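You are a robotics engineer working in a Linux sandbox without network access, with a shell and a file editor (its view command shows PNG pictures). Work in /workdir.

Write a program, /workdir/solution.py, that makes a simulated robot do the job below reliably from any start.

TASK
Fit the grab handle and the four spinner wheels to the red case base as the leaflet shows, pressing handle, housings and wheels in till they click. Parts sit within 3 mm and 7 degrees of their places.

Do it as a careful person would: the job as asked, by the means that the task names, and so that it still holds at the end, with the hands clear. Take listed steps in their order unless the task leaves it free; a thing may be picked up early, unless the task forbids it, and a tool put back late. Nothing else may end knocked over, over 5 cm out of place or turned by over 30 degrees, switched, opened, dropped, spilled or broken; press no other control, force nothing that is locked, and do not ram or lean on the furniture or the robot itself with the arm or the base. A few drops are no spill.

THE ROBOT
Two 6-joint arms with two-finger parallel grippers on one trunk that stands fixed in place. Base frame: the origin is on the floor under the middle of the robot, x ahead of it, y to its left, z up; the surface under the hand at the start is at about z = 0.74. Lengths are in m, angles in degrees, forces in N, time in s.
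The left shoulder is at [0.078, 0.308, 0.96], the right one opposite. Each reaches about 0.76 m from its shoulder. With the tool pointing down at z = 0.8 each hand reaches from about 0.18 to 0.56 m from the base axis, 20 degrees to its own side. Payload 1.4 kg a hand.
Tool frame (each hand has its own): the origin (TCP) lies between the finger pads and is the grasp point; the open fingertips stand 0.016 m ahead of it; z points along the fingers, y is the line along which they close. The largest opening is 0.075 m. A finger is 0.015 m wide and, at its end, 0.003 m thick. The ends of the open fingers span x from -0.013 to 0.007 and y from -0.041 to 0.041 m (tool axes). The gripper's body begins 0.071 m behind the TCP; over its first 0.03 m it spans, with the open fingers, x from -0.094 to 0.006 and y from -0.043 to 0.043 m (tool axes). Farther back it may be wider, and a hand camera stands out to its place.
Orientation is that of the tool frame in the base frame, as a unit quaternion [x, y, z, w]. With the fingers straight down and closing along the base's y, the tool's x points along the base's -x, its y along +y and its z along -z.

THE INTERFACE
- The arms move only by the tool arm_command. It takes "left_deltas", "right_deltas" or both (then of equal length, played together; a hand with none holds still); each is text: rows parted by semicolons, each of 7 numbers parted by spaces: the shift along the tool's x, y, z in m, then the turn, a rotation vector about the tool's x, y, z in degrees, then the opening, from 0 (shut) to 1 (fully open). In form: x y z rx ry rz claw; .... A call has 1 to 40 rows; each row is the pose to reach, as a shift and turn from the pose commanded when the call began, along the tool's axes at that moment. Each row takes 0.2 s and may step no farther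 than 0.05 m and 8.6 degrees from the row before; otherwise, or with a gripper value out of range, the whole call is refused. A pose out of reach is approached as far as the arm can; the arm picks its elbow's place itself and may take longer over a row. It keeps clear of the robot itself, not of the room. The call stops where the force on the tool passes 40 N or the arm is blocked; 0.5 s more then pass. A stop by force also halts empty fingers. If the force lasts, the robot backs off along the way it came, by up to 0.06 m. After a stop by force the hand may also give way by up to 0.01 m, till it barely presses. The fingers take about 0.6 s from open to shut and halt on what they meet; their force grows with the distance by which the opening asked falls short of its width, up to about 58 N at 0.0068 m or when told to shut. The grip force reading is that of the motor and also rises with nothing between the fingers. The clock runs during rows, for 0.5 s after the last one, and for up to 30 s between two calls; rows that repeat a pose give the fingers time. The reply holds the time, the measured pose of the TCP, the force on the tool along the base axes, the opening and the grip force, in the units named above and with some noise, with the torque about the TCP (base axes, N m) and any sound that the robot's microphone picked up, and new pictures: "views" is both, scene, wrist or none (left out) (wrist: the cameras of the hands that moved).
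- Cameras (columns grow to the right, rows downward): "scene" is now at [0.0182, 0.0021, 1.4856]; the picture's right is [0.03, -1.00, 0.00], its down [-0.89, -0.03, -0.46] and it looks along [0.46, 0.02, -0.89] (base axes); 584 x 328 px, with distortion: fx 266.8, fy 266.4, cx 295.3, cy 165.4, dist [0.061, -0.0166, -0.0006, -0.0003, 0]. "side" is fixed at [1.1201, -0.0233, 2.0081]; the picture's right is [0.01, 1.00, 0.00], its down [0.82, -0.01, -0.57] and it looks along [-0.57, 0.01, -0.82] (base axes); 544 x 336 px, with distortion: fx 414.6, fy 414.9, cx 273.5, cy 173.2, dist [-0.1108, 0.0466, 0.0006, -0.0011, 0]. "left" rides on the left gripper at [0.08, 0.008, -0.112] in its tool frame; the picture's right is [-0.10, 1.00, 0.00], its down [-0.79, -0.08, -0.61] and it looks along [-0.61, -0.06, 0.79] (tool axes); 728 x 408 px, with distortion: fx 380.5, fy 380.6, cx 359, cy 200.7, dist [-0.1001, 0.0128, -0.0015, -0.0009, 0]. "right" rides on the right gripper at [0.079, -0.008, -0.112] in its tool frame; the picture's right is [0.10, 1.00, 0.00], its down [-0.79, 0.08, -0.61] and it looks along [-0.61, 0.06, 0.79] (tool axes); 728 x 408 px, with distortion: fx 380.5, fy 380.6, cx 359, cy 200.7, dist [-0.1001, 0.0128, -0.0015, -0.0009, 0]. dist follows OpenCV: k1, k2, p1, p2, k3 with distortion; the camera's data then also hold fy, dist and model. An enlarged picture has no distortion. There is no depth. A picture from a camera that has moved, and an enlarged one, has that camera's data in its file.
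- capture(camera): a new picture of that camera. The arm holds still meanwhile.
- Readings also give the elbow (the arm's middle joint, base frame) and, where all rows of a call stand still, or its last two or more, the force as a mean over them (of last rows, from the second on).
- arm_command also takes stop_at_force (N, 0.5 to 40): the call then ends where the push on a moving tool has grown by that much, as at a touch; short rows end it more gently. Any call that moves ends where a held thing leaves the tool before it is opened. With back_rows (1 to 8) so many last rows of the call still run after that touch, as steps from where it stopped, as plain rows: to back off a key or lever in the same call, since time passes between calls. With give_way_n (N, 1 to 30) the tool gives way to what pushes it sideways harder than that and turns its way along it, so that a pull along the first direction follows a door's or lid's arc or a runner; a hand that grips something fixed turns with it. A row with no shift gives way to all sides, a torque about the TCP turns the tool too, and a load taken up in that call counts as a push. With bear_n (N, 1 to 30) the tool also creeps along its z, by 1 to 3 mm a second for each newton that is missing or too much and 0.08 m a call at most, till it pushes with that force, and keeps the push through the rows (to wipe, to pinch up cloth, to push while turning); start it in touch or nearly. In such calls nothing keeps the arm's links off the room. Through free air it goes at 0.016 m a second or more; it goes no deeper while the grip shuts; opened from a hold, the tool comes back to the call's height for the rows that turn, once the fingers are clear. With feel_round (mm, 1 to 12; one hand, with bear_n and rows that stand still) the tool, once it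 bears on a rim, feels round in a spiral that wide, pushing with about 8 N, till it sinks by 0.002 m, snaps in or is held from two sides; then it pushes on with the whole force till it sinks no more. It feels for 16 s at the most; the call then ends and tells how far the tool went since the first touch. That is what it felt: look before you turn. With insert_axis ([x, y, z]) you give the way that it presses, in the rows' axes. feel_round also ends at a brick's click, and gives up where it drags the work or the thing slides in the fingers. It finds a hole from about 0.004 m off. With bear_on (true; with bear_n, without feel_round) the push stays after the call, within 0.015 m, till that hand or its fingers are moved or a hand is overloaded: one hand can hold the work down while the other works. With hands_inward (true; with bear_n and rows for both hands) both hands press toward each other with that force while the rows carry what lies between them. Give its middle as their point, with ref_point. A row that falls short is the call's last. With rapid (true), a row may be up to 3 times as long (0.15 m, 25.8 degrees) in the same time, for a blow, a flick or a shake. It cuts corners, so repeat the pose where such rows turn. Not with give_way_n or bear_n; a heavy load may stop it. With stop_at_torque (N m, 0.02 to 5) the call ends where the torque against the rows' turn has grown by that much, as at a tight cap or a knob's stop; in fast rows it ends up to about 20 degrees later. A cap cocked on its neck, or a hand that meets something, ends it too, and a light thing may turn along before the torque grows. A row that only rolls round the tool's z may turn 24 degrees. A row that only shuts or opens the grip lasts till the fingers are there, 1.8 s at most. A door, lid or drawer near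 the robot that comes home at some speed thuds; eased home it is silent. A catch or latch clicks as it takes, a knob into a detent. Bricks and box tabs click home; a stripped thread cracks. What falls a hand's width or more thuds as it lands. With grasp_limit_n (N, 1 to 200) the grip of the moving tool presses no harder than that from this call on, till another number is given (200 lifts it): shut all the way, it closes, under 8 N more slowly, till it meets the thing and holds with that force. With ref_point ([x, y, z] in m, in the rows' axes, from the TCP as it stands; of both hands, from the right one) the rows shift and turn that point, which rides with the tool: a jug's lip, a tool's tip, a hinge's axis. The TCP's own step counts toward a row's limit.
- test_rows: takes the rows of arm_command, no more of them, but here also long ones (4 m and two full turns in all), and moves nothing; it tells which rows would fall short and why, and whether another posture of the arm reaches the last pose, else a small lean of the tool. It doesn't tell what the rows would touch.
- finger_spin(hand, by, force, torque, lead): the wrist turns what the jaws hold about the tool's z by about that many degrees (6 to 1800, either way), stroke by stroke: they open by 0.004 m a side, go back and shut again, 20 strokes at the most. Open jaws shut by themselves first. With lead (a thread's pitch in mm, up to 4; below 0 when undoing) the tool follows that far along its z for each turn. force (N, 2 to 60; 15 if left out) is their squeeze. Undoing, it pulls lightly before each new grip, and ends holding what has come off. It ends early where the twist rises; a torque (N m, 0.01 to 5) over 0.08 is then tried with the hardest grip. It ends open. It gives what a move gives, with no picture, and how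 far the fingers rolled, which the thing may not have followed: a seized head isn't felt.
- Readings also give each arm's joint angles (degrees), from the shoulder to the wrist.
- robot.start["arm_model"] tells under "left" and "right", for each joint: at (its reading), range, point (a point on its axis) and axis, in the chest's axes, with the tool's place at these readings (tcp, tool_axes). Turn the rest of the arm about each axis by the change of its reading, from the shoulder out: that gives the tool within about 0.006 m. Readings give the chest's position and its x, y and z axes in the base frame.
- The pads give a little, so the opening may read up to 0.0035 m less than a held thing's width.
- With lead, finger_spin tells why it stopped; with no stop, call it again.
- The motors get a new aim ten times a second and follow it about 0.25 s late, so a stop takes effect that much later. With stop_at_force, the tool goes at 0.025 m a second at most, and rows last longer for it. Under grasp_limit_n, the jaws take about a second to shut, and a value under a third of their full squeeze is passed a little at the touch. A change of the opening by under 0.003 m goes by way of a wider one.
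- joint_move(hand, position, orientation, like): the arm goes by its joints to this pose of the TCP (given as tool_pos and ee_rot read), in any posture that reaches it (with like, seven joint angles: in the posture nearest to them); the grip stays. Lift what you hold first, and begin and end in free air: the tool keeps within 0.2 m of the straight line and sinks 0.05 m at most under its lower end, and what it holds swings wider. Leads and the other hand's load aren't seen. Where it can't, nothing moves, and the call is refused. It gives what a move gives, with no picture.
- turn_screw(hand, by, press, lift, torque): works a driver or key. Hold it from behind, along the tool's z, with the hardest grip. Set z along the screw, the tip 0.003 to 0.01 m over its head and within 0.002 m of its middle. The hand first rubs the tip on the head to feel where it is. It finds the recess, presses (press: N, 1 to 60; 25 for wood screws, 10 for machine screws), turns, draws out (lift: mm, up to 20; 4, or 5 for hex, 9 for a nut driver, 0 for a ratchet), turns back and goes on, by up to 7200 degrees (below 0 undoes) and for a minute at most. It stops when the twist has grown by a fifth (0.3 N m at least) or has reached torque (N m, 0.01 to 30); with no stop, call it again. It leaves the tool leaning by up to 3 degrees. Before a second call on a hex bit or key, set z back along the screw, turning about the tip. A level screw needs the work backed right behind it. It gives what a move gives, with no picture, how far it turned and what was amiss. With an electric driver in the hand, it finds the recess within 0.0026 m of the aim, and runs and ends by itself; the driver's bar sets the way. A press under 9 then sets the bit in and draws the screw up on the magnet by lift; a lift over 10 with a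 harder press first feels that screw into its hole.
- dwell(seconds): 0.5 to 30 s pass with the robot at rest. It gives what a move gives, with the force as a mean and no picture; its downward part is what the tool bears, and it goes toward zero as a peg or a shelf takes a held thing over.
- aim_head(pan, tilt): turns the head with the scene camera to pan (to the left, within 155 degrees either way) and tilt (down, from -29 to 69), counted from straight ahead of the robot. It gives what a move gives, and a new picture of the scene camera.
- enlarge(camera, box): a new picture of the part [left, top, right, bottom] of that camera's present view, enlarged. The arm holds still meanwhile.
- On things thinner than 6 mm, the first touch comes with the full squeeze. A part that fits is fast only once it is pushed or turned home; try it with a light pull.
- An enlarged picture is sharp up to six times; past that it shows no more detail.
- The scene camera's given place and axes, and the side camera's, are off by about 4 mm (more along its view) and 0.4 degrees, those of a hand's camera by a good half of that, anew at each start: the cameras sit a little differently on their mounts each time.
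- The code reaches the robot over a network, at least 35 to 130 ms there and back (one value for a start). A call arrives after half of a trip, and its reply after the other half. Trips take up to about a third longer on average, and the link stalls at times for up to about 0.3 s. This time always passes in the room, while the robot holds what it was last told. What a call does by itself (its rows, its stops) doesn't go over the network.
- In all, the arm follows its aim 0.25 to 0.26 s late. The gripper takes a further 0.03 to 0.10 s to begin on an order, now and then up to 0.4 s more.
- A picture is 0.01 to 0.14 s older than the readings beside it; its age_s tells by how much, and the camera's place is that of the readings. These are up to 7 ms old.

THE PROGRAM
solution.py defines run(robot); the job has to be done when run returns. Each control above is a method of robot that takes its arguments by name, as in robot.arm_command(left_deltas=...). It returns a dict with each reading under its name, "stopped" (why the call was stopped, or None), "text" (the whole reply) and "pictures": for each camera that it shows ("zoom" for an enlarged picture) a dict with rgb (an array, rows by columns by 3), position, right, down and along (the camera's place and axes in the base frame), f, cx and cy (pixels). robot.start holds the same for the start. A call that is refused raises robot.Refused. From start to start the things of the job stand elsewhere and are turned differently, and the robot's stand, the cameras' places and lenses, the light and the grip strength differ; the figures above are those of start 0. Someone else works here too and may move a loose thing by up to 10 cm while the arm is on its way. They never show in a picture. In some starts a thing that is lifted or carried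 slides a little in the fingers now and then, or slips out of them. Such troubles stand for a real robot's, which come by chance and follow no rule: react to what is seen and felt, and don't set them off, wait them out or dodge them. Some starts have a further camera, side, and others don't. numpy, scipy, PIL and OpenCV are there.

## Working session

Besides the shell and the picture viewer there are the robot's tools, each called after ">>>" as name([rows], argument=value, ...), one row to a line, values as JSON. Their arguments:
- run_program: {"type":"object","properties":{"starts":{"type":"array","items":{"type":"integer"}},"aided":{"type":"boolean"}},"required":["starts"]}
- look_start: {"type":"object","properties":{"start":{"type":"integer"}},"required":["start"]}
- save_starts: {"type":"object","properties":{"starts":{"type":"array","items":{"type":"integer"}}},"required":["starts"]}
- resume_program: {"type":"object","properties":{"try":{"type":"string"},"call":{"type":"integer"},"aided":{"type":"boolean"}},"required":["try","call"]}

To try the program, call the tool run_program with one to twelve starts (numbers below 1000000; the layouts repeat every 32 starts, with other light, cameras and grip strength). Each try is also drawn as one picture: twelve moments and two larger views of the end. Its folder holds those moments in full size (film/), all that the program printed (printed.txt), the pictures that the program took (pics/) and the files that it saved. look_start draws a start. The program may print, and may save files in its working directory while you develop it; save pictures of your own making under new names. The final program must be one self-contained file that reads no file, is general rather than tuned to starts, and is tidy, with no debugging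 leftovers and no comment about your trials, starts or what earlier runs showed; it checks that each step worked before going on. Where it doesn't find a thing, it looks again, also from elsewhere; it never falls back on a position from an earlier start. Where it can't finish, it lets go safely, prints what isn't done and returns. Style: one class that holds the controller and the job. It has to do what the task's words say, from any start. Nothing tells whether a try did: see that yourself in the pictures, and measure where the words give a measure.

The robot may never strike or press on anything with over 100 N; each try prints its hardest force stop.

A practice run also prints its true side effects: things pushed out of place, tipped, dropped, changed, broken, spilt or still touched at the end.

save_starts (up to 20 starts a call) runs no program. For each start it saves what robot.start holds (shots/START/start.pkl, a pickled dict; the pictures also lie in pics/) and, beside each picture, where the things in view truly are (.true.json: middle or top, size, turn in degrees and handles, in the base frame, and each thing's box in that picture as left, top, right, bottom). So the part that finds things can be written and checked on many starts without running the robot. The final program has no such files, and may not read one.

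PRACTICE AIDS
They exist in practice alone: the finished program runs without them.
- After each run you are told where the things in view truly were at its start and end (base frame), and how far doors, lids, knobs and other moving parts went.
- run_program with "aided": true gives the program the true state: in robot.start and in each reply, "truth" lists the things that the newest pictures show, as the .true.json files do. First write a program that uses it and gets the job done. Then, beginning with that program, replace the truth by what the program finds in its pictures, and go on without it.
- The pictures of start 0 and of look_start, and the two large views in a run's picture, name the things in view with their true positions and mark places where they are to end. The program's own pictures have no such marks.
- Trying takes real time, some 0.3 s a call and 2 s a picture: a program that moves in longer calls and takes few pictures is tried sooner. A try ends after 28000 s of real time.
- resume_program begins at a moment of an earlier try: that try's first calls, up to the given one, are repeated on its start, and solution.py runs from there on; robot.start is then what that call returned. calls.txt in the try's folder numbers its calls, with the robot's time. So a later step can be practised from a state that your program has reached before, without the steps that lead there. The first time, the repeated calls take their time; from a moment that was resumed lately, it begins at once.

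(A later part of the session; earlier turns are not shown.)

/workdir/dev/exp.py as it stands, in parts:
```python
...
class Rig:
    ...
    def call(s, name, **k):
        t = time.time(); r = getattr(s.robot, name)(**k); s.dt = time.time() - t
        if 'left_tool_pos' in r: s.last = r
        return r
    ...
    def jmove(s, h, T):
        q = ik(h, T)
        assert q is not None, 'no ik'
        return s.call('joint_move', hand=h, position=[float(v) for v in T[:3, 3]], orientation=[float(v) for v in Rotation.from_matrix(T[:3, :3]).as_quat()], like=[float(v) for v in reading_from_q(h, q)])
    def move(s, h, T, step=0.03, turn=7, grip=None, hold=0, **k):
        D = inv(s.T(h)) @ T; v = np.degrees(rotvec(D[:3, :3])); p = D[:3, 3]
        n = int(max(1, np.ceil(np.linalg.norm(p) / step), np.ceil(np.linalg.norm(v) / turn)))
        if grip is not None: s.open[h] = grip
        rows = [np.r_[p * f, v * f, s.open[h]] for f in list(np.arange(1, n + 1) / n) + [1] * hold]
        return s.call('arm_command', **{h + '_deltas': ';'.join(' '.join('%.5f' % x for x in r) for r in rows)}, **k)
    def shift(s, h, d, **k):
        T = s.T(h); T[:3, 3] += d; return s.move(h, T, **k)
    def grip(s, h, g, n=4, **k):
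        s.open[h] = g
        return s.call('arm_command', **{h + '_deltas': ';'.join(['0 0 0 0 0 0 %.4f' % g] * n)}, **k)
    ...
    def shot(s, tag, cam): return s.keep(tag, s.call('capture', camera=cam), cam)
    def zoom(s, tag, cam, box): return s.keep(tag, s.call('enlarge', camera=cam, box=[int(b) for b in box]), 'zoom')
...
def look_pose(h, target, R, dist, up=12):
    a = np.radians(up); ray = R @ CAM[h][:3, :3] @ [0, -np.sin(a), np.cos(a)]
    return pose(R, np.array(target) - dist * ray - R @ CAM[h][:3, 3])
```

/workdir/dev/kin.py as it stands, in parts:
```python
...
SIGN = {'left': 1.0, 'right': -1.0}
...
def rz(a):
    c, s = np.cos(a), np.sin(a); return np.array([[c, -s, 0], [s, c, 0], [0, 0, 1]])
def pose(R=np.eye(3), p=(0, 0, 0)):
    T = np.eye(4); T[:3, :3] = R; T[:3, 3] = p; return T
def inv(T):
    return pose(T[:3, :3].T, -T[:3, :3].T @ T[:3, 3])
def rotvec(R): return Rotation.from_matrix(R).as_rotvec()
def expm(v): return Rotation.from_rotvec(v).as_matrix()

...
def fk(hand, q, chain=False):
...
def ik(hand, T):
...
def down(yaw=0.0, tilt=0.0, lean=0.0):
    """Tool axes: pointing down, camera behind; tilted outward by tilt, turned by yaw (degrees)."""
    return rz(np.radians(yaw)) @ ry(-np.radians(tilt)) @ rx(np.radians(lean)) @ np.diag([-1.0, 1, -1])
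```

>>> run_program(starts=[0])

```text
start 0: the program ran to its end; ended at 44 s after 42 calls; force stops 0; side effects: none; picture: runs/003_start0/film.png
truly, at the start (base frame, m): red case base middle [0.413, -0.001, 0.767], turned -90.0 degrees; wheel fork middle [0.38, 0.225, 0.754], turned -165.0 degrees; wheel fork middle [0.471, 0.289, 0.76], turned -106.0 degrees; wheel fork middle [0.588, 0.02, 0.753], turned 26.0 degrees; wheel fork middle [0.55, 0.096, 0.754], turned 37.0 degrees; swivel housing middle [0.516, 0.408, 0.754], turned 0.0 degrees; twin wheel middle [0.243, -0.069, 0.765], turned -99.0 degrees; swivel housing middle [0.265, 0.329, 0.754], turned -168.0 degrees; twin wheel middle [0.327, -0.32, 0.765], turned 123.0 degrees; swivel housing middle [0.261, 0.003, 0.754], turned -72.0 degrees; twin wheel middle [0.462, -0.424, 0.765], turned -108.0 degrees; swivel housing middle [0.267, 0.177, 0.754], turned -164.0 degrees; twin wheel middle [0.597, -0.403, 0.765], turned -158.0 degrees; grab handle middle [0.286, -0.278, 0.758], turned 88.0 degrees; wheel stand middle [0.473, -0.277, 0.745], turned -84.0 degrees; fork stand middle [0.498, 0.272, 0.752], turned -107.0 degrees
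truly, at the end (base frame, m): red case base middle [0.413, -0.001, 0.767], turned -90.0 degrees; wheel fork middle [0.38, 0.225, 0.754], turned -165.0 degrees; wheel fork middle [0.471, 0.289, 0.76], turned -106.0 degrees; wheel fork middle [0.588, 0.02, 0.753], turned 26.0 degrees; wheel fork middle [0.55, 0.096, 0.754], turned 37.0 degrees; swivel housing middle [0.516, 0.408, 0.754], turned 0.0 degrees; twin wheel middle [0.243, -0.069, 0.765], turned -99.0 degrees; swivel housing middle [0.265, 0.329, 0.754], turned -168.0 degrees; twin wheel middle [0.327, -0.32, 0.765], turned 123.0 degrees; swivel housing middle [0.261, 0.003, 0.754], turned -72.0 degrees; twin wheel middle [0.462, -0.424, 0.765], turned -108.0 degrees; swivel housing middle [0.267, 0.177, 0.754], turned -164.0 degrees; twin wheel middle [0.597, -0.403, 0.765], turned -158.0 degrees; grab handle middle [0.286, -0.278, 0.758], turned 88.0 degrees; wheel stand middle [0.473, -0.277, 0.745], turned -84.0 degrees; fork stand middle [0.498, 0.272, 0.752], turned -107.0 degrees
/workdir/runs/003_start0 2 3.13.15 (main, Aug  5 2026, 12:25:43) [GCC 15.3.0]
left [0.0003 0.0001 0.0001] [-0.0229 -0.0573  0.0096 -0.0669 -0.0373 -0.0379]
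right [-0.     -0.0001 -0.    ] [ 0.0166 -0.0433  0.0417 -0.0444 -0.0025  0.0186]
forkA (0, -20) z 0.810 err [0.0034 0.0032 0.0022] [-0.3981 -1.2448  0.2788] None [-2.9, 1.5, 0.1] dt 1.3 2.8
    0.7491858005523682 0.6359975337982178
forkA (-70, 0) z 0.813 err [-0.0048 -0.0001 -0.0046] [ 1.6421  0.9474 -1.0949] None [2.3, 0.6, -1.4] dt 1.3 6.0
    1.0446856021881104 0.6193349361419678
forkA (70, 0) z 0.813 err [-0.0008 -0.004  -0.0001] [0.3004 0.7701 1.4434] None [2.2, -0.1, -0.7] dt 2.9 11.0
    0.8852128982543945 0.584026575088501
forkA (0, 25) z 0.807 err [ 0.0023  0.0026 -0.0001] [-0.9687  0.2903 -1.1934] None [1.8, -0.8, 0.4] dt 1.5 14.1
    1.0825982093811035 0.6111438274383545
no ik forkB (-30, 15)
no ik forkB (-90, 0, -25)
hous (-30, -20) z 0.820 err [0.0012 0.0007 0.0033] [-0.4345 -1.7617 -0.2591] None [-0.9, 0.9, -0.2] dt 1.5 19.1
    0.683513879776001 0.5601363182067871
hous (-60, 20) z 0.816 err [ 0.0015 -0.003  -0.0002] [0.595  1.2038 0.0908] None [0.5, -0.9, 0.1] dt 1.2 21.4
    1.131385326385498 0.5908536911010742
no ik base (-30, -20)
base (-60, 15) z 0.854 err [0.0036 0.0023 0.0079] [-0.1621 -1.2169  0.3005] None [-2.0, 2.0, 0.0] dt 1.0 24.6
    0.6543145179748535 0.615572452545166
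no ik wheel (-18, -20)
wheel (-18, 20) z 0.827 err [-0.0024  0.003   0.0015] [ 0.3706  0.475  -0.2108] None [1.0, 0.4, 0.3] dt 1.2 28.7
    0.9196164608001709 0.5612297058105469
wheel (72, 10) z 0.831 err [ 0.0034 -0.0018  0.0021] [ 0.9872 -0.5068  0.2226] None [-2.3, 0.3, 0.2] dt 1.7 32.2
    0.7023258209228516 0.5997257232666016
handle (0, -20) z 0.834 err [-0.0009 -0.0054  0.006 ] [ 0.6242 -1.113  -0.2392] None [1.9, 0.0, 0.0] dt 1.3 36.8
    0.8506021499633789 0.5755071640014648
handle (0, 25) z 0.823 err [ 0.0025  0.0026 -0.003 ] [-0.1989  0.7625  0.1614] None [1.7, -1.0, 0.4] dt 1.0 39.1
    0.84090256690979 0.5891625881195068
handle (80, 15) z 0.830 err [-0.0016 -0.0002  0.0003] [0.7955 0.166  0.373 ] None [-0.2, 0.5, -0.5] dt 1.3 42.5
    0.8525288105010986 0.5689272880554199
```

```bash
cd /workdir; cat > dev/mont.py <<'EOF'
import sys,pickle,cv2,numpy as np
def load(p):
    if p.endswith('.pkl'): return cv2.cvtColor(pickle.load(open(p,'rb'))['rgb'],cv2.COLOR_RGB2BGR)
    return cv2.imread(p)
def mont(ims,cols=2,w=728,names=None,gamma=1.0):
    out=[]
    h=int(w*ims[0].shape[0]/ims[0].shape[1])
    for i,im in enumerate(ims):
        s=min(w/im.shape[1],h/im.shape[0]); im=cv2.resize(im,(int(im.shape[1]*s),int(im.shape[0]*s)),interpolation=cv2.INTER_AREA if s<1 else cv2.INTER_CUBIC)
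        if gamma!=1: im=(255*(im/255.)**gamma).astype(np.uint8)
        c=np.zeros((h,w,3),np.uint8); c[:im.shape[0],:im.shape[1]]=im
        if names: cv2.putText(c,names[i],(4,14),0,0.5,(0,255,255),1)
        out.append(c)
    while len(out)%cols: out.append(out[0]*0)
    return np.vstack([np.hstack(out[i:i+cols]) for i in range(0,len(out),cols)])
if __name__=='__main__':
    o,cols,w,gm=sys.argv[1],int(sys.argv[2]),int(sys.argv[3]),float(sys.argv[4]); fs=sys.argv[5:]
    cv2.imwrite(o,mont([load(f) for f in fs],cols,w,[f.split('/')[-1] for f in fs],gm))
EOF
R=runs/003_start0; python3 dev/mont.py pics/m.png 2 728 0.8 $R/forkA?z.pkl $R/forkA0.pkl $R/base0z.pkl 2>/dev/null || python3 dev/mont.py pics/m.png 2 728 0.8 $R/forkA?z.pkl $R/forkA0.pkl $R/base1z.pkl
python3 dev/mont.py pics/m2.png 2 728 0.6 $R/hous?z.pkl $R/wheel?z.pkl $R/handle[12]z.pkl
```

```text
(no output)
```

View /workdir/pics/m.png

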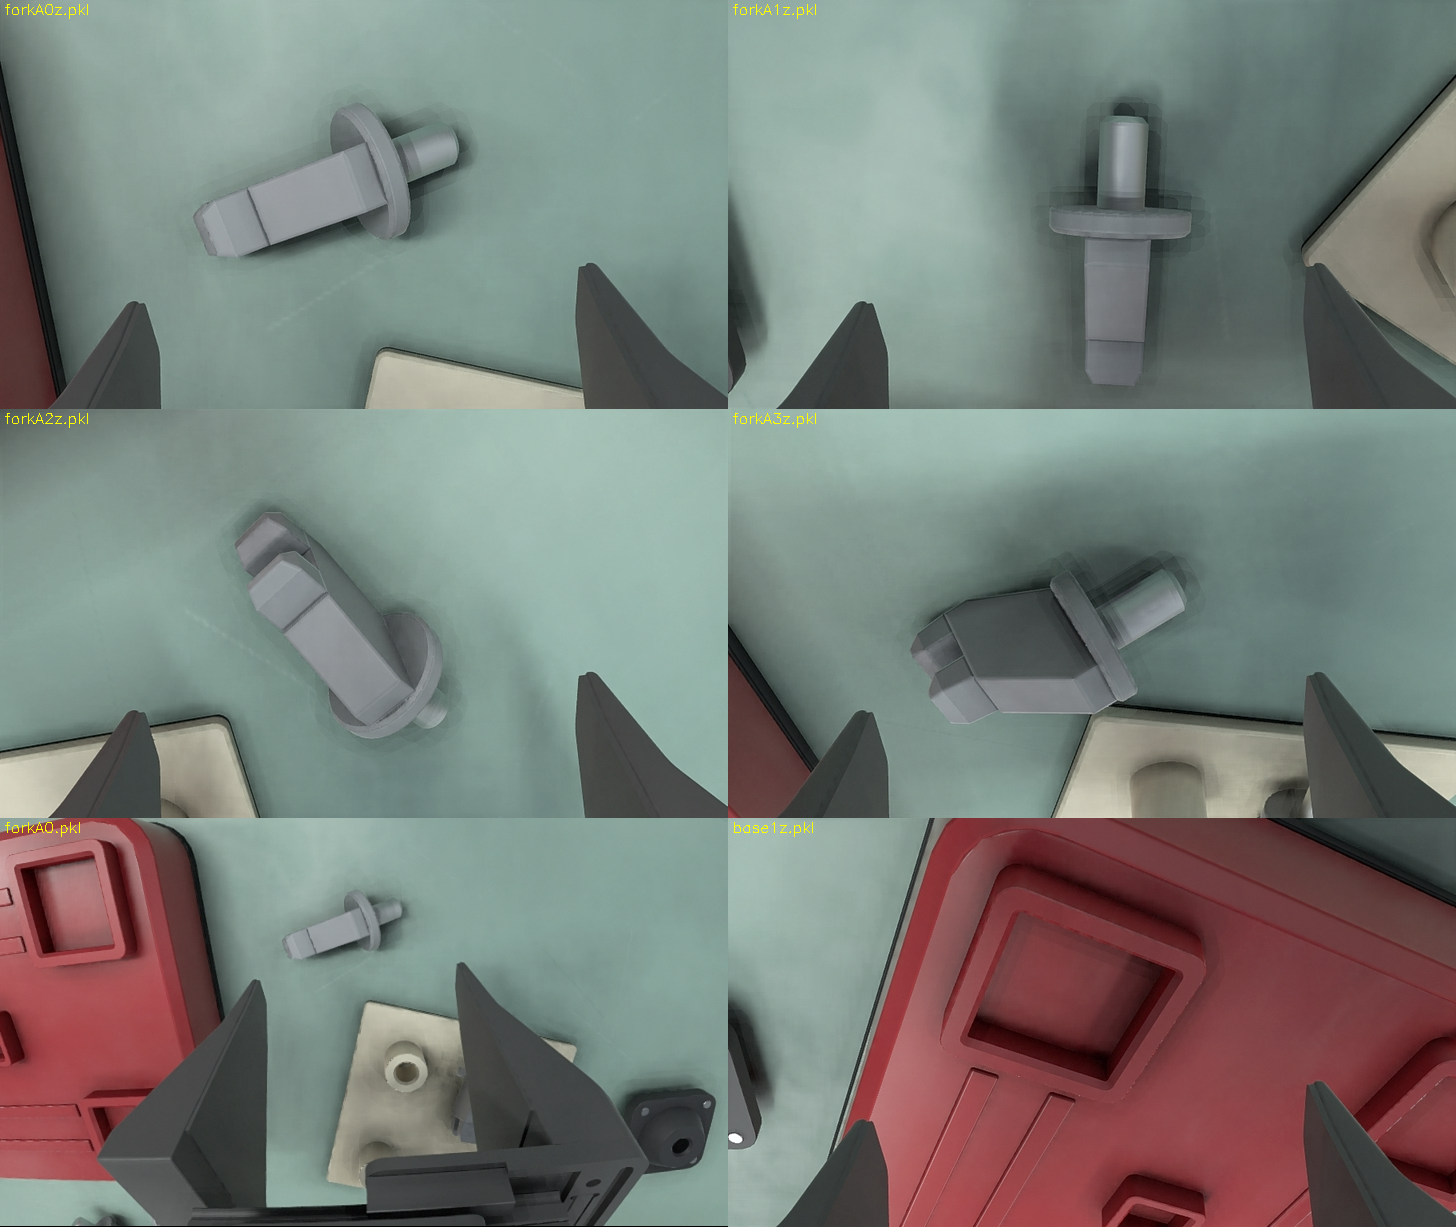

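View /workdir/pics/m2.png

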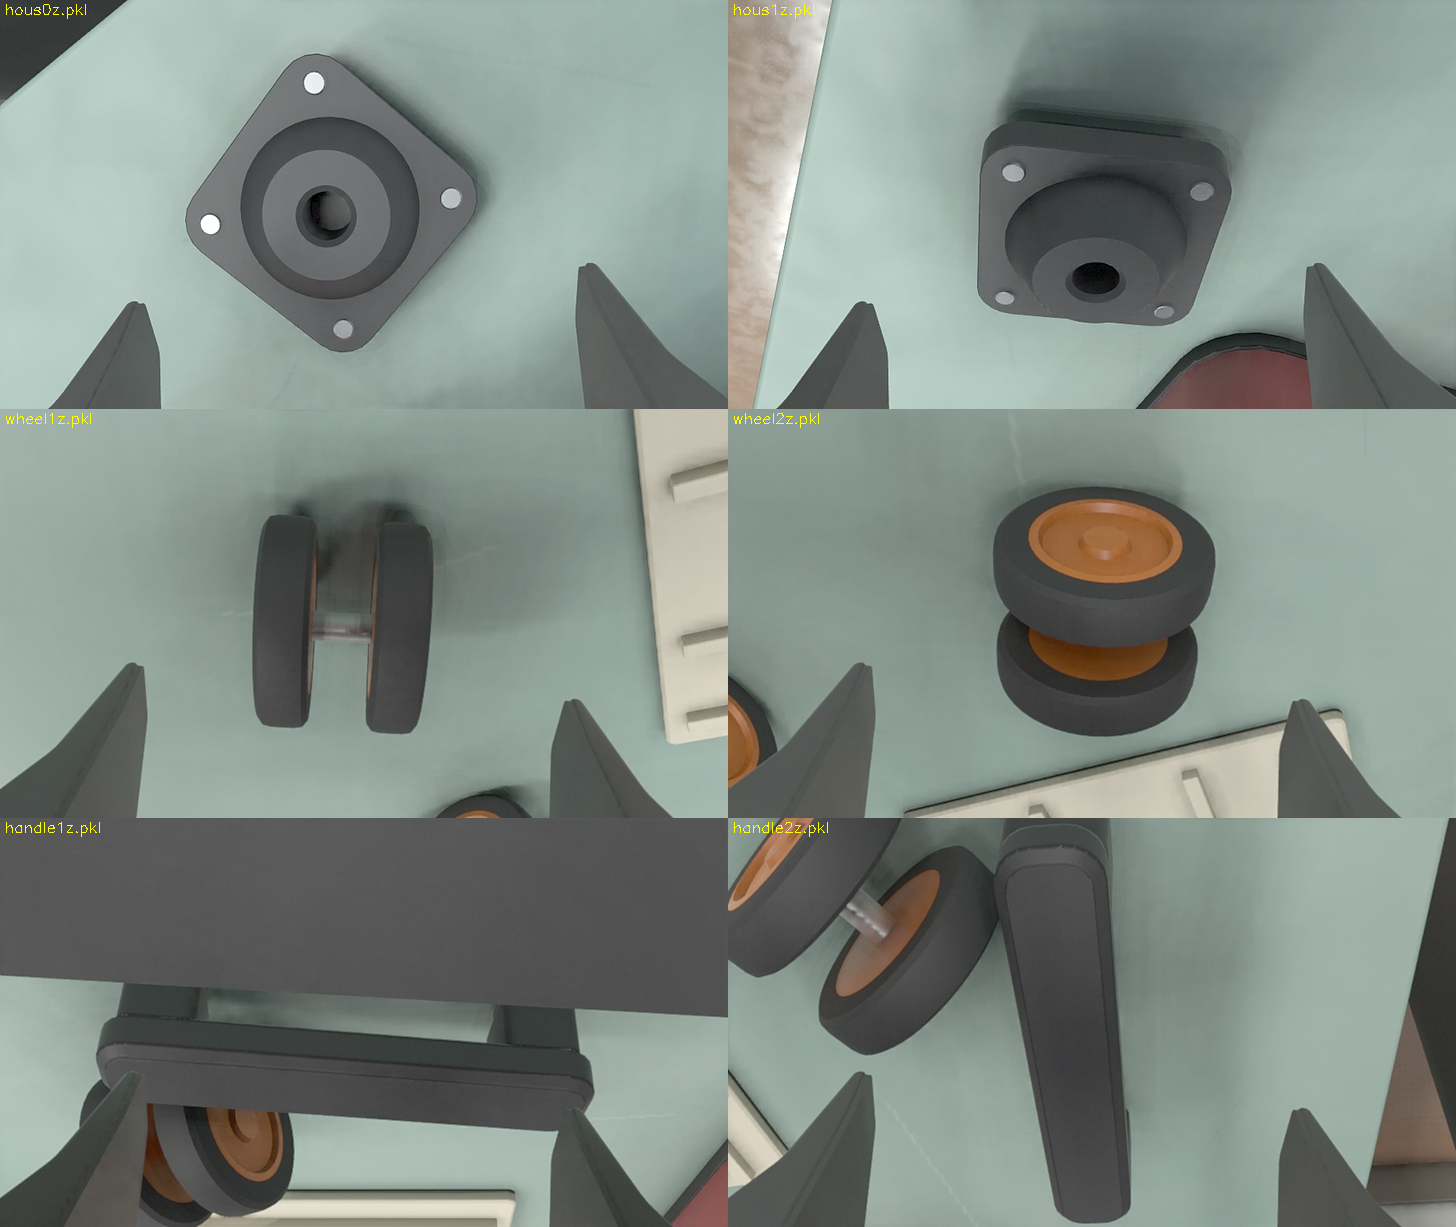

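```bash
cd /workdir; cat > solution.py <<'EOF'
import sys, os
sys.path.insert(0, '/workdir/dev')
from exp import *
np.set_printoptions(precision=4, suppress=True, linewidth=150)
def proj(p, X):
    d = np.array(X) - p['position']; z = d @ p['along']
    return p['cx'] + p['f'] * (d @ p['right']) / z, p['cy'] + p['f'] * (d @ p['down']) / z
def run(robot):
    g = Rig(robot)
    r = g.call('aim_head', pan=0, tilt=48); sc = r['pictures']['scene']
    jobs = [('left', 'fork', (0.380, 0.217, 0.760), -75, 0.6), ('left', 'hous', (0.267, 0.177, 0.764), 16, 1.0),
            ('right', 'wheel', (0.462, -0.424, 0.772), -18, 1.0), ('right', 'handle', (0.286, -0.248, 0.775), 88, 0.6)]
    g.jmove('right', pose(down(-40), (0.3, -0.5, 1.0)))
    for h, name, p, yaw, op in jobs:
        s = SIGN[h]
        T = pose(down(yaw), p); U = T.copy(); U[2, 3] += 0.06
        g.jmove(h, U); g.move(h, U, grip=op, views='none'); g.move(h, U, views='none')
        g.shot(name + '_pre', h)
        g.move(h, T, step=0.015, views='none', stop_at_force=15); g.move(h, T, views='none')
        r = g.grip(h, 0, views='none'); print(name, g.T(h)[:3, 3], r[h + '_width'], r[h + '_grasp_force'], r[h + '_contact_force'])
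        g.shift(h, [0, 0, 0.12], views='none')
        g.zoom(name + '_own', h, [359 - 182, 200 - 102, 359 + 182, 200 + 102])
        P = np.array([0.33, 0.0, 1.14]); ray = P - sc['position']; ray /= np.linalg.norm(ray)
        k = 0
        for lift, rolls in ((0, (0, 45, 90, 135, 180, 225, 270, 315)), (35, (0, 45, 90, 180, 270))):
            z = np.array([0, -s, 0]) * np.cos(np.radians(lift)) - ray * np.sin(np.radians(lift))
            x = -ray - z * (-ray @ z); x /= np.linalg.norm(x)
            for roll in rolls:
                V = pose(np.array([x, np.cross(z, x), z]).T @ rz(np.radians(roll)), P)
                if ik(h, V) is None: continue
                try: g.jmove(h, V)
                except robot.Refused as e: print('refused', e); continue
                u, v = proj(sc, g.T(h)[:3, 3] + 0.005 * z)
                w = 50 if name != 'handle' else 80
                g.zoom(f'{name}_s{lift}_{roll}', 'scene', [u - w, v - w * .56, u + w, v + w * .56])
        print(name, 'width', g.last[h + '_width'])
        U[2, 3] += 0.05; g.jmove(h, U); T[2, 3] += 0.002; g.move(h, T, step=0.02, views='none', stop_at_force=12); g.grip(h, op, views='none'); g.shift(h, [0, 0, 0.15], views='none')
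        if name == 'hous': g.jmove(h, pose(down(40), (0.3, 0.45, 1.0)))
EOF
```

```text
(no output)
```

>>> run_program(starts=[0])

```text
start 0: the program crashed; ended at 43 s after 43 calls; force stops 0; side effects: cb housing3 is still touched; picture: runs/004_start0/film.png
truly, at the start (base frame, m): red case base middle [0.413, -0.001, 0.767], turned -90.0 degrees; wheel fork middle [0.38, 0.225, 0.754], turned -165.0 degrees; wheel fork middle [0.471, 0.289, 0.76], turned -106.0 degrees; wheel fork middle [0.588, 0.02, 0.753], turned 26.0 degrees; wheel fork middle [0.55, 0.096, 0.754], turned 37.0 degrees; swivel housing middle [0.516, 0.408, 0.754], turned 0.0 degrees; twin wheel middle [0.243, -0.069, 0.765], turned -99.0 degrees; swivel housing middle [0.265, 0.329, 0.754], turned -168.0 degrees; twin wheel middle [0.327, -0.32, 0.765], turned 123.0 degrees; swivel housing middle [0.261, 0.003, 0.754], turned -72.0 degrees; twin wheel middle [0.462, -0.424, 0.765], turned -108.0 degrees; swivel housing middle [0.267, 0.177, 0.754], turned -164.0 degrees; twin wheel middle [0.597, -0.403, 0.765], turned -158.0 degrees; grab handle middle [0.286, -0.278, 0.758], turned 88.0 degrees; wheel stand middle [0.473, -0.277, 0.745], turned -84.0 degrees; fork stand middle [0.498, 0.272, 0.752], turned -107.0 degrees
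truly, at the end (base frame, m): red case base middle [0.413, -0.001, 0.767], turned -90.0 degrees; wheel fork middle [0.369, 0.215, 0.753], turned 98.0 degrees; wheel fork middle [0.471, 0.289, 0.76], turned -106.0 degrees; wheel fork middle [0.588, 0.02, 0.753], turned 26.0 degrees; wheel fork middle [0.55, 0.096, 0.754], turned 37.0 degrees; swivel housing middle [0.516, 0.408, 0.754], turned 0.0 degrees; twin wheel middle [0.243, -0.069, 0.765], turned -99.0 degrees; swivel housing middle [0.265, 0.329, 0.754], turned -168.0 degrees; twin wheel middle [0.327, -0.32, 0.765], turned 123.0 degrees; swivel housing middle [0.261, 0.003, 0.754], turned -72.0 degrees; twin wheel middle [0.462, -0.424, 0.765], turned -108.0 degrees; swivel housing middle [0.339, -0.009, 1.124], turned -2.0 degrees; twin wheel middle [0.597, -0.403, 0.765], turned -158.0 degrees; grab handle middle [0.286, -0.278, 0.758], turned 88.0 degrees; wheel stand middle [0.473, -0.277, 0.745], turned -84.0 degrees
fork [0.3802 0.2167 0.7592] 0.012 57.9 [-0.7, -0.7, 1.6]
refused it found no way there; nothing moved
refused it found no way there; nothing moved
fork width 0.012
hous [0.2671 0.1766 0.7644] 0.053 57.8 [-0.4, 0.0, 2.1]
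hous width 0.053
Traceback (most recent call last):
  File "solution.py", line 37, in run
    U[2, 3] += 0.05; g.jmove(h, U); T[2, 3] += 0.002; g.move(h, T, step=0.02, views='none', stop_at_force=12); g.grip(h, op, views='none'); g.shift(h, [0, 0, 0.15], views='none')
                     ~~~~~~~^^^^^^
  File "/workdir/dev/exp.py", line 16, in jmove
    return s.call('joint_move', hand=h, position=[float(v) for v in T[:3, 3]], orientation=[float(v) for v in Rotation.from_matrix(T[:3, :3]).as_quat()], like=[float(v) for v in reading_from_q(h, q)])
           ~~~~~~^^^^^^^^^^^^^^^^^^^^^^^^^^^^^^^^^^^^^^^^^^^^^^^^^^^^^^^^^^^^^^^^^^^^^^^^^^^^^^^^^^^^^^^^^^^^^^^^^^^^^^^^^^^^^^^^^^^^^^^^^^^^^^^^^^^^^^^^^^^^^^^^^^^^^^^^^^^^^^^^^^^^^^^^^^^^^^^^^^^^^^^
  File "/workdir/dev/exp.py", line 7, in call
    t = time.time(); r = getattr(s.robot, name)(**k); s.dt = time.time() - t
                         ~~~~~~~~~~~~~~~~~~~~~~^^^^^
Refused: it found no way there; nothing moved
```

```bash
cd /workdir; R=runs/004_start0; ls $R/*.pkl | xargs -n1 basename | tr '\n' ' '; python3 dev/mont.py pics/m.png 3 520 0.7 $R/fork_*.pkl; python3 dev/mont.py pics/m2.png 3 520 0.6 $R/hous_*.pkl
```

```text
fork_own.pkl fork_pre.pkl fork_s0_135.pkl fork_s0_180.pkl fork_s0_225.pkl hous_own.pkl hous_pre.pkl hous_s0_135.pkl hous_s0_180.pkl hous_s0_225.pkl hous_s0_45.pkl hous_s0_90.pkl 
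```

View /workdir/pics/m.png

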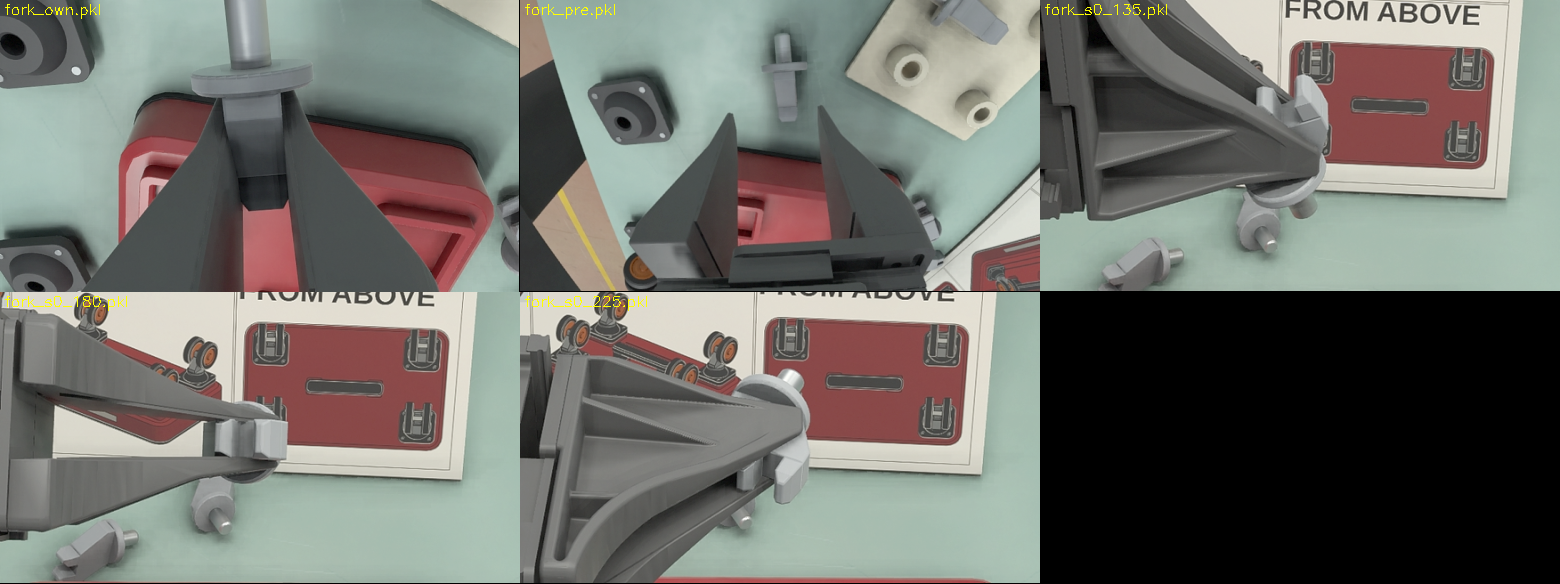

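View /workdir/pics/m2.png

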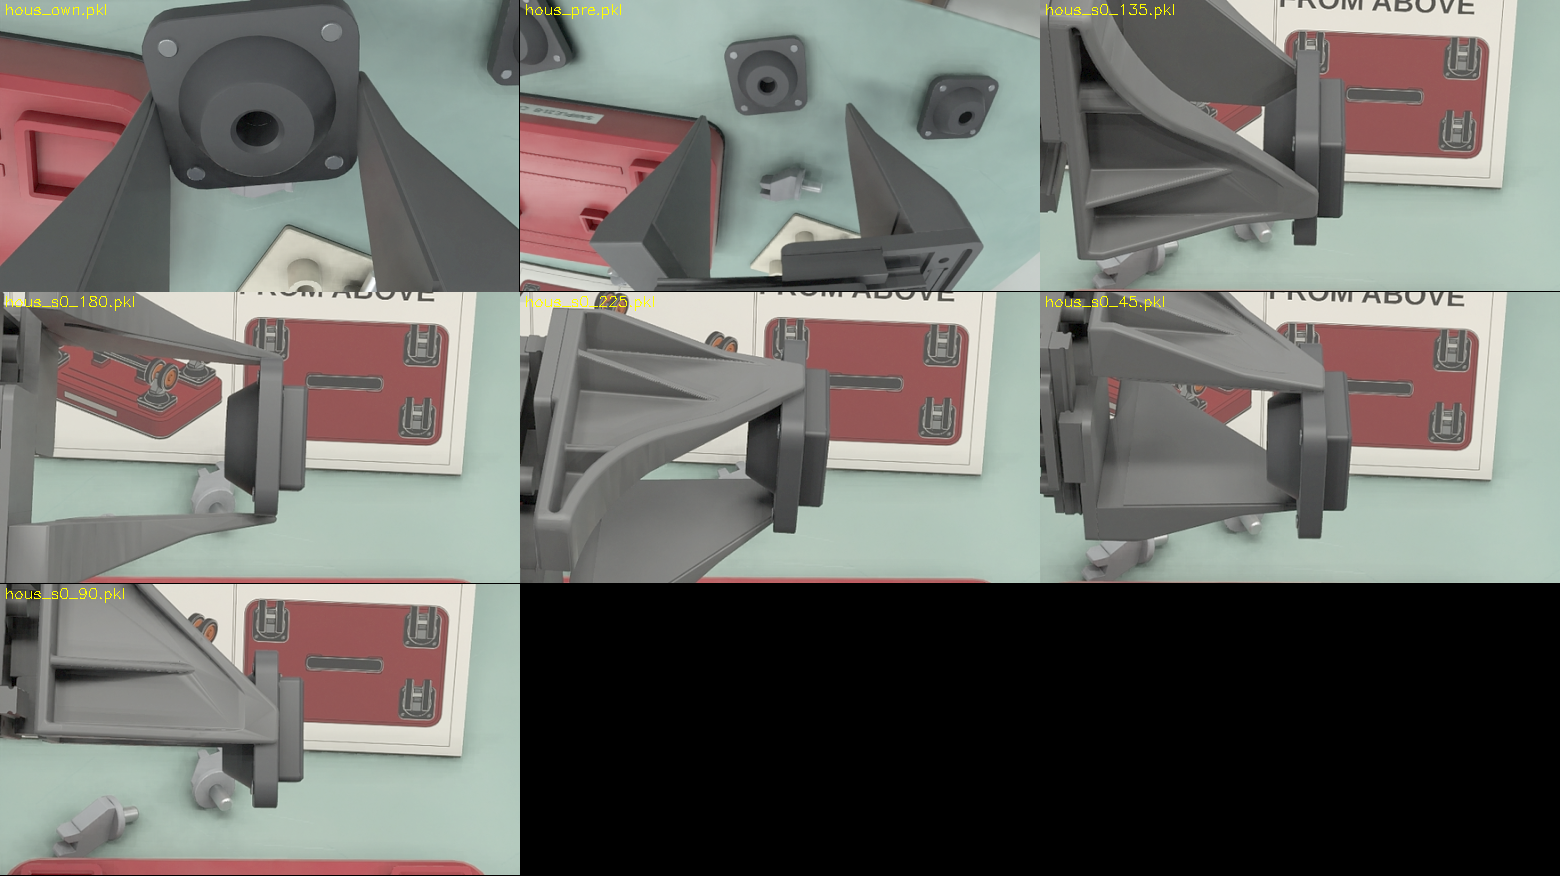

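```bash
cd /workdir; cat >> dev/exp.py <<'EOF'

class Rig2(Rig):
    """Tracks the commanded pose."""
    def __init__(s, robot):
        super().__init__(robot); s.cmd = {h: s.T(h) for h in SIGN}
    def sync(s, h, T=None):
        T = s.T(h) if T is None else T
        s.jmove(h, T); s.cmd[h] = T
    def rows(s, h, Ts, grip=None, **k):
        if grip is not None: s.open[h] = grip
        k.setdefault('views', 'none')
        while Ts:
            rows = []
            for T in Ts[:40]:
                D = inv(s.cmd[h]) @ T; v = np.degrees(rotvec(D[:3, :3]))
                if np.linalg.norm(v) > 150: break
                rows.append(np.r_[D[:3, 3], v, s.open[h]])
            r = s.call('arm_command', **{h + '_deltas': ';'.join(' '.join('%.6f' % x for x in r) for r in rows)}, **k)
            s.cmd[h] = Ts[len(rows) - 1]; Ts = Ts[len(rows):]
            if r['stopped']: print('STOPPED', r['stopped']); break
        return r
    def jpath(s, h, q1, step=0.04, turn=8):
        q0 = ik(h, s.cmd[h]); n = 1
        if q0 is None: q0 = s.q(h)
        while True:
            Ts = [fk(h, q0 + (q1 - q0) * i / n) for i in range(n + 1)]
            if all(np.linalg.norm(a[:3, 3] - b[:3, 3]) < step and np.degrees(np.linalg.norm(rotvec(a[:3, :3].T @ b[:3, :3]))) < turn for a, b in zip(Ts, Ts[1:])): return Ts[1:]
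            n += 1
    def goq(s, h, q, hold=0, **k):
        Ts = s.jpath(h, q); return s.rows(h, Ts + Ts[-1:] * hold, **k)
    def go(s, h, T, **k): return s.goq(h, ik(h, T), **k)
    def line(s, h, T, step=0.02, hold=0, **k):
        A = s.cmd[h]; v = rotvec(A[:3, :3].T @ T[:3, :3]); p = T[:3, 3] - A[:3, 3]
        n = int(max(1, np.ceil(np.linalg.norm(p) / step), np.ceil(np.degrees(np.linalg.norm(v)) / 6)))
        return s.rows(h, [pose(A[:3, :3] @ expm(v * i / n), A[:3, 3] + p * i / n) for i in range(1, n + 1)] + [T] * hold, **k)
def proj(p, X):
    d = np.array(X) - p['position']; z = d @ p['along']
    return p['cx'] + p['f'] * (d @ p['right']) / z, p['cy'] + p['f'] * (d @ p['down']) / z
EOF
cat > solution.py <<'EOF'
import sys, os
sys.path.insert(0, '/workdir/dev')
from exp import *
np.set_printoptions(precision=4, suppress=True, linewidth=150)
def run(robot):
    g = Rig2(robot); rng = np.random.default_rng(0); log = []
    r = g.call('aim_head', pan=0, tilt=48); sc = r['pictures']['scene']
    g.sync('right', pose(down(-40), (0.3, -0.5, 1.0))); g.sync('left', pose(down(40), (0.3, 0.45, 1.0)))
    g.zoom('base_scene', 'scene', [220, 170, 380, 260])
    def rec(tag, h):
        p = g.zoom(tag, h, [100, 0, 620, 292]); log.append((tag, h, ik(h, g.cmd[h]), p['read']))
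        pickle.dump(log, open('log.pk', 'wb'))
    for h in SIGN:
        s = SIGN[h]; n = 0
        while n < 22:
            T = look_pose(h, (0.413 + rng.uniform(-.05, .05), s * rng.uniform(0, .1), 0.79), down(-s * 35 + rng.uniform(-100, 100), rng.uniform(-25, 35), rng.uniform(-20, 20)), rng.uniform(.22, .3), up=14)
            q = ik(h, T)
            if q is None or T[2, 3] < 0.85 or np.any(np.abs(q[3:]) > np.radians([84, 80, 112])) or q[2] < 0.5 or T[0, 3] > 0.5: continue
            Ts = g.jpath(h, q)
            if min(t[2, 3] for t in Ts) < 0.845: continue
            g.goq(h, q, hold=2); rec(f'{h}_pose{n:02d}', h); n += 1
        if h == 'left':
            q0 = ik(h, look_pose(h, (0.413, 0.06, 0.79), down(-35, 5), 0.24, up=14)); g.goq(h, q0)
            for j in range(6):
                st = np.radians([0.3, 0.3, 0.3, 0.6, 0.6, 0.6][j])
                for k, a in enumerate([1, 2, 3, 4, 5, 6, 5, 4, 3, 2, 1, 0, -1, -2, -3, -4, -3, -2, -1, 0]):
                    q = q0.copy(); q[j] += a * st; g.goq(h, q, hold=2); rec(f'{h}_stair{j}_{k:02d}', h)
        g.go(h, pose(down(40 * s), (0.3, 0.45 * s, 1.0)))
    h = 'left'
    for i, (yaw, tilt) in enumerate([(15, 35), (-20, 35), (50, 30), (-75, 20), (-75, -20), (15, -15)]):
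        T = look_pose(h, (0.38, 0.225, 0.754), down(yaw, tilt), 0.2)
        if ik(h, T) is None: print('noik', i); continue
        g.go(h, T); g.zoom(f'forkC{i}', h, [359 - 110, 120 - 62, 359 + 110, 120 + 62])
    g.go(h, pose(down(40), (0.3, 0.45, 1.0)))
    jobs = [('right', 'wheel', (0.462, -0.424, 0.778), -18, 1.0), ('right', 'handle', (0.286, -0.258, 0.78), 88, 0.6)]
    for h, name, p, yaw, op in jobs:
        s = SIGN[h]
        T = pose(down(yaw), p); U = T.copy(); U[2, 3] += 0.1
        g.go(h, U, grip=op); g.line(h, T); g.line(h, T @ inv(g.T(h)) @ T)
        r = g.grip(h, 0, views='none'); print(name, g.T(h)[:3, 3], r[h + '_width'], r[h + '_grasp_force'], r[h + '_contact_force'])
        g.line(h, U)
        g.zoom(name + '_own', h, [100, 0, 620, 292])
        P = np.array([0.33, 0.0, 1.14]); ray = P - sc['position']; ray /= np.linalg.norm(ray)
        for lift, rolls in ((0, (90, 135, 180, 225, 270, 315)), (25, (90, 135, 180, 225, 270))):
            z = np.array([0, -s, 0]) * np.cos(np.radians(lift)) - ray * np.sin(np.radians(lift))
            x = -ray - z * (-ray @ z); x /= np.linalg.norm(x)
            for roll in rolls:
                V = pose(np.array([x, np.cross(z, x), z]).T @ rz(np.radians(roll)), P)
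                if ik(h, V) is None: continue
                g.go(h, V)
                u, v = proj(sc, g.T(h)[:3, 3] + 0.005 * z)
                w = 50 if name != 'handle' else 80
                g.zoom(f'{name}_s{lift}_{roll}', 'scene', [u - w, v - w * .56, u + w, v + w * .56])
        print(name, 'width', g.last[h + '_width'])
        g.go(h, U); T[2, 3] += 0.003; g.line(h, T); g.grip(h, op, views='none'); g.line(h, U)
EOF
```

```text
(no output)
```

>>> run_program(starts=[0])

```text
start 0: the program ran to its end; ended at 406 s after 393 calls; force stops 0; side effects: none; picture: runs/005_start0/film.png
truly, at the start (base frame, m): red case base middle [0.413, -0.001, 0.767], turned -90.0 degrees; wheel fork middle [0.38, 0.225, 0.754], turned -165.0 degrees; wheel fork middle [0.471, 0.289, 0.76], turned -106.0 degrees; wheel fork middle [0.588, 0.02, 0.753], turned 26.0 degrees; wheel fork middle [0.55, 0.096, 0.754], turned 37.0 degrees; swivel housing middle [0.516, 0.408, 0.754], turned 0.0 degrees; twin wheel middle [0.243, -0.069, 0.765], turned -99.0 degrees; swivel housing middle [0.265, 0.329, 0.754], turned -168.0 degrees; twin wheel middle [0.327, -0.32, 0.765], turned 123.0 degrees; swivel housing middle [0.261, 0.003, 0.754], turned -72.0 degrees; twin wheel middle [0.462, -0.424, 0.765], turned -108.0 degrees; swivel housing middle [0.267, 0.177, 0.754], turned -164.0 degrees; twin wheel middle [0.597, -0.403, 0.765], turned -158.0 degrees; grab handle middle [0.286, -0.278, 0.758], turned 88.0 degrees; wheel stand middle [0.473, -0.277, 0.745], turned -84.0 degrees; fork stand middle [0.498, 0.272, 0.752], turned -107.0 degrees
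truly, at the end (base frame, m): red case base middle [0.413, -0.001, 0.767], turned -90.0 degrees; wheel fork middle [0.38, 0.225, 0.754], turned -165.0 degrees; wheel fork middle [0.471, 0.289, 0.76], turned -106.0 degrees; wheel fork middle [0.588, 0.02, 0.753], turned 26.0 degrees; wheel fork middle [0.55, 0.096, 0.754], turned 37.0 degrees; swivel housing middle [0.516, 0.408, 0.754], turned 0.0 degrees; twin wheel middle [0.243, -0.069, 0.765], turned -99.0 degrees; swivel housing middle [0.265, 0.329, 0.754], turned -168.0 degrees; twin wheel middle [0.327, -0.32, 0.765], turned 123.0 degrees; swivel housing middle [0.261, 0.003, 0.754], turned -72.0 degrees; twin wheel middle [0.467, -0.421, 0.765], turned -108.0 degrees; swivel housing middle [0.267, 0.177, 0.754], turned -164.0 degrees; twin wheel middle [0.597, -0.403, 0.765], turned -158.0 degrees; grab handle middle [0.284, -0.271, 0.758], turned 88.0 degrees; wheel stand middle [0.473, -0.277, 0.745], turned -84.0 degrees; fork stand middle [0.498, 0.272, 0.752], turned -107.0 degrees
wheel [ 0.4614 -0.4231  0.7738] 0.0379 56.2 [-1.4, 0.8, 1.9]
wheel width 0.0381
handle [ 0.2863 -0.259   0.7786] 0.0213 58.1 [-0.5, -0.4, 2.0]
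handle width 0.0211
```

```bash
cd /workdir; R=runs/005_start0; ls -l --time-style=full-iso $R/base_scene.pkl $R/printed.txt; ls $R/*.pkl | xargs -n1 basename | grep -v -E "stair|pose" | tr '\n' ' '; python3 dev/mont.py pics/m.png 3 560 0.8 $R/forkC*.pkl; python3 dev/mont.py pics/m2.png 3 520 0.6 $R/handle_*.pkl $R/wheel_*.pkl
```

```text
-rw-r--r-- 1 agent agent 574460 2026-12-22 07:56:56.239853333 +0000 runs/005_start0/base_scene.pkl
-rw-r--r-- 1 agent agent    163 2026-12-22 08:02:00.236288858 +0000 runs/005_start0/printed.txt
base_scene.pkl forkC0.pkl forkC1.pkl forkC2.pkl forkC3.pkl forkC4.pkl forkC5.pkl handle_own.pkl handle_s0_135.pkl handle_s0_180.pkl handle_s0_225.pkl handle_s0_270.pkl handle_s0_315.pkl wheel_own.pkl wheel_s0_135.pkl wheel_s0_180.pkl wheel_s0_225.pkl wheel_s0_270.pkl wheel_s0_315.pkl 
```

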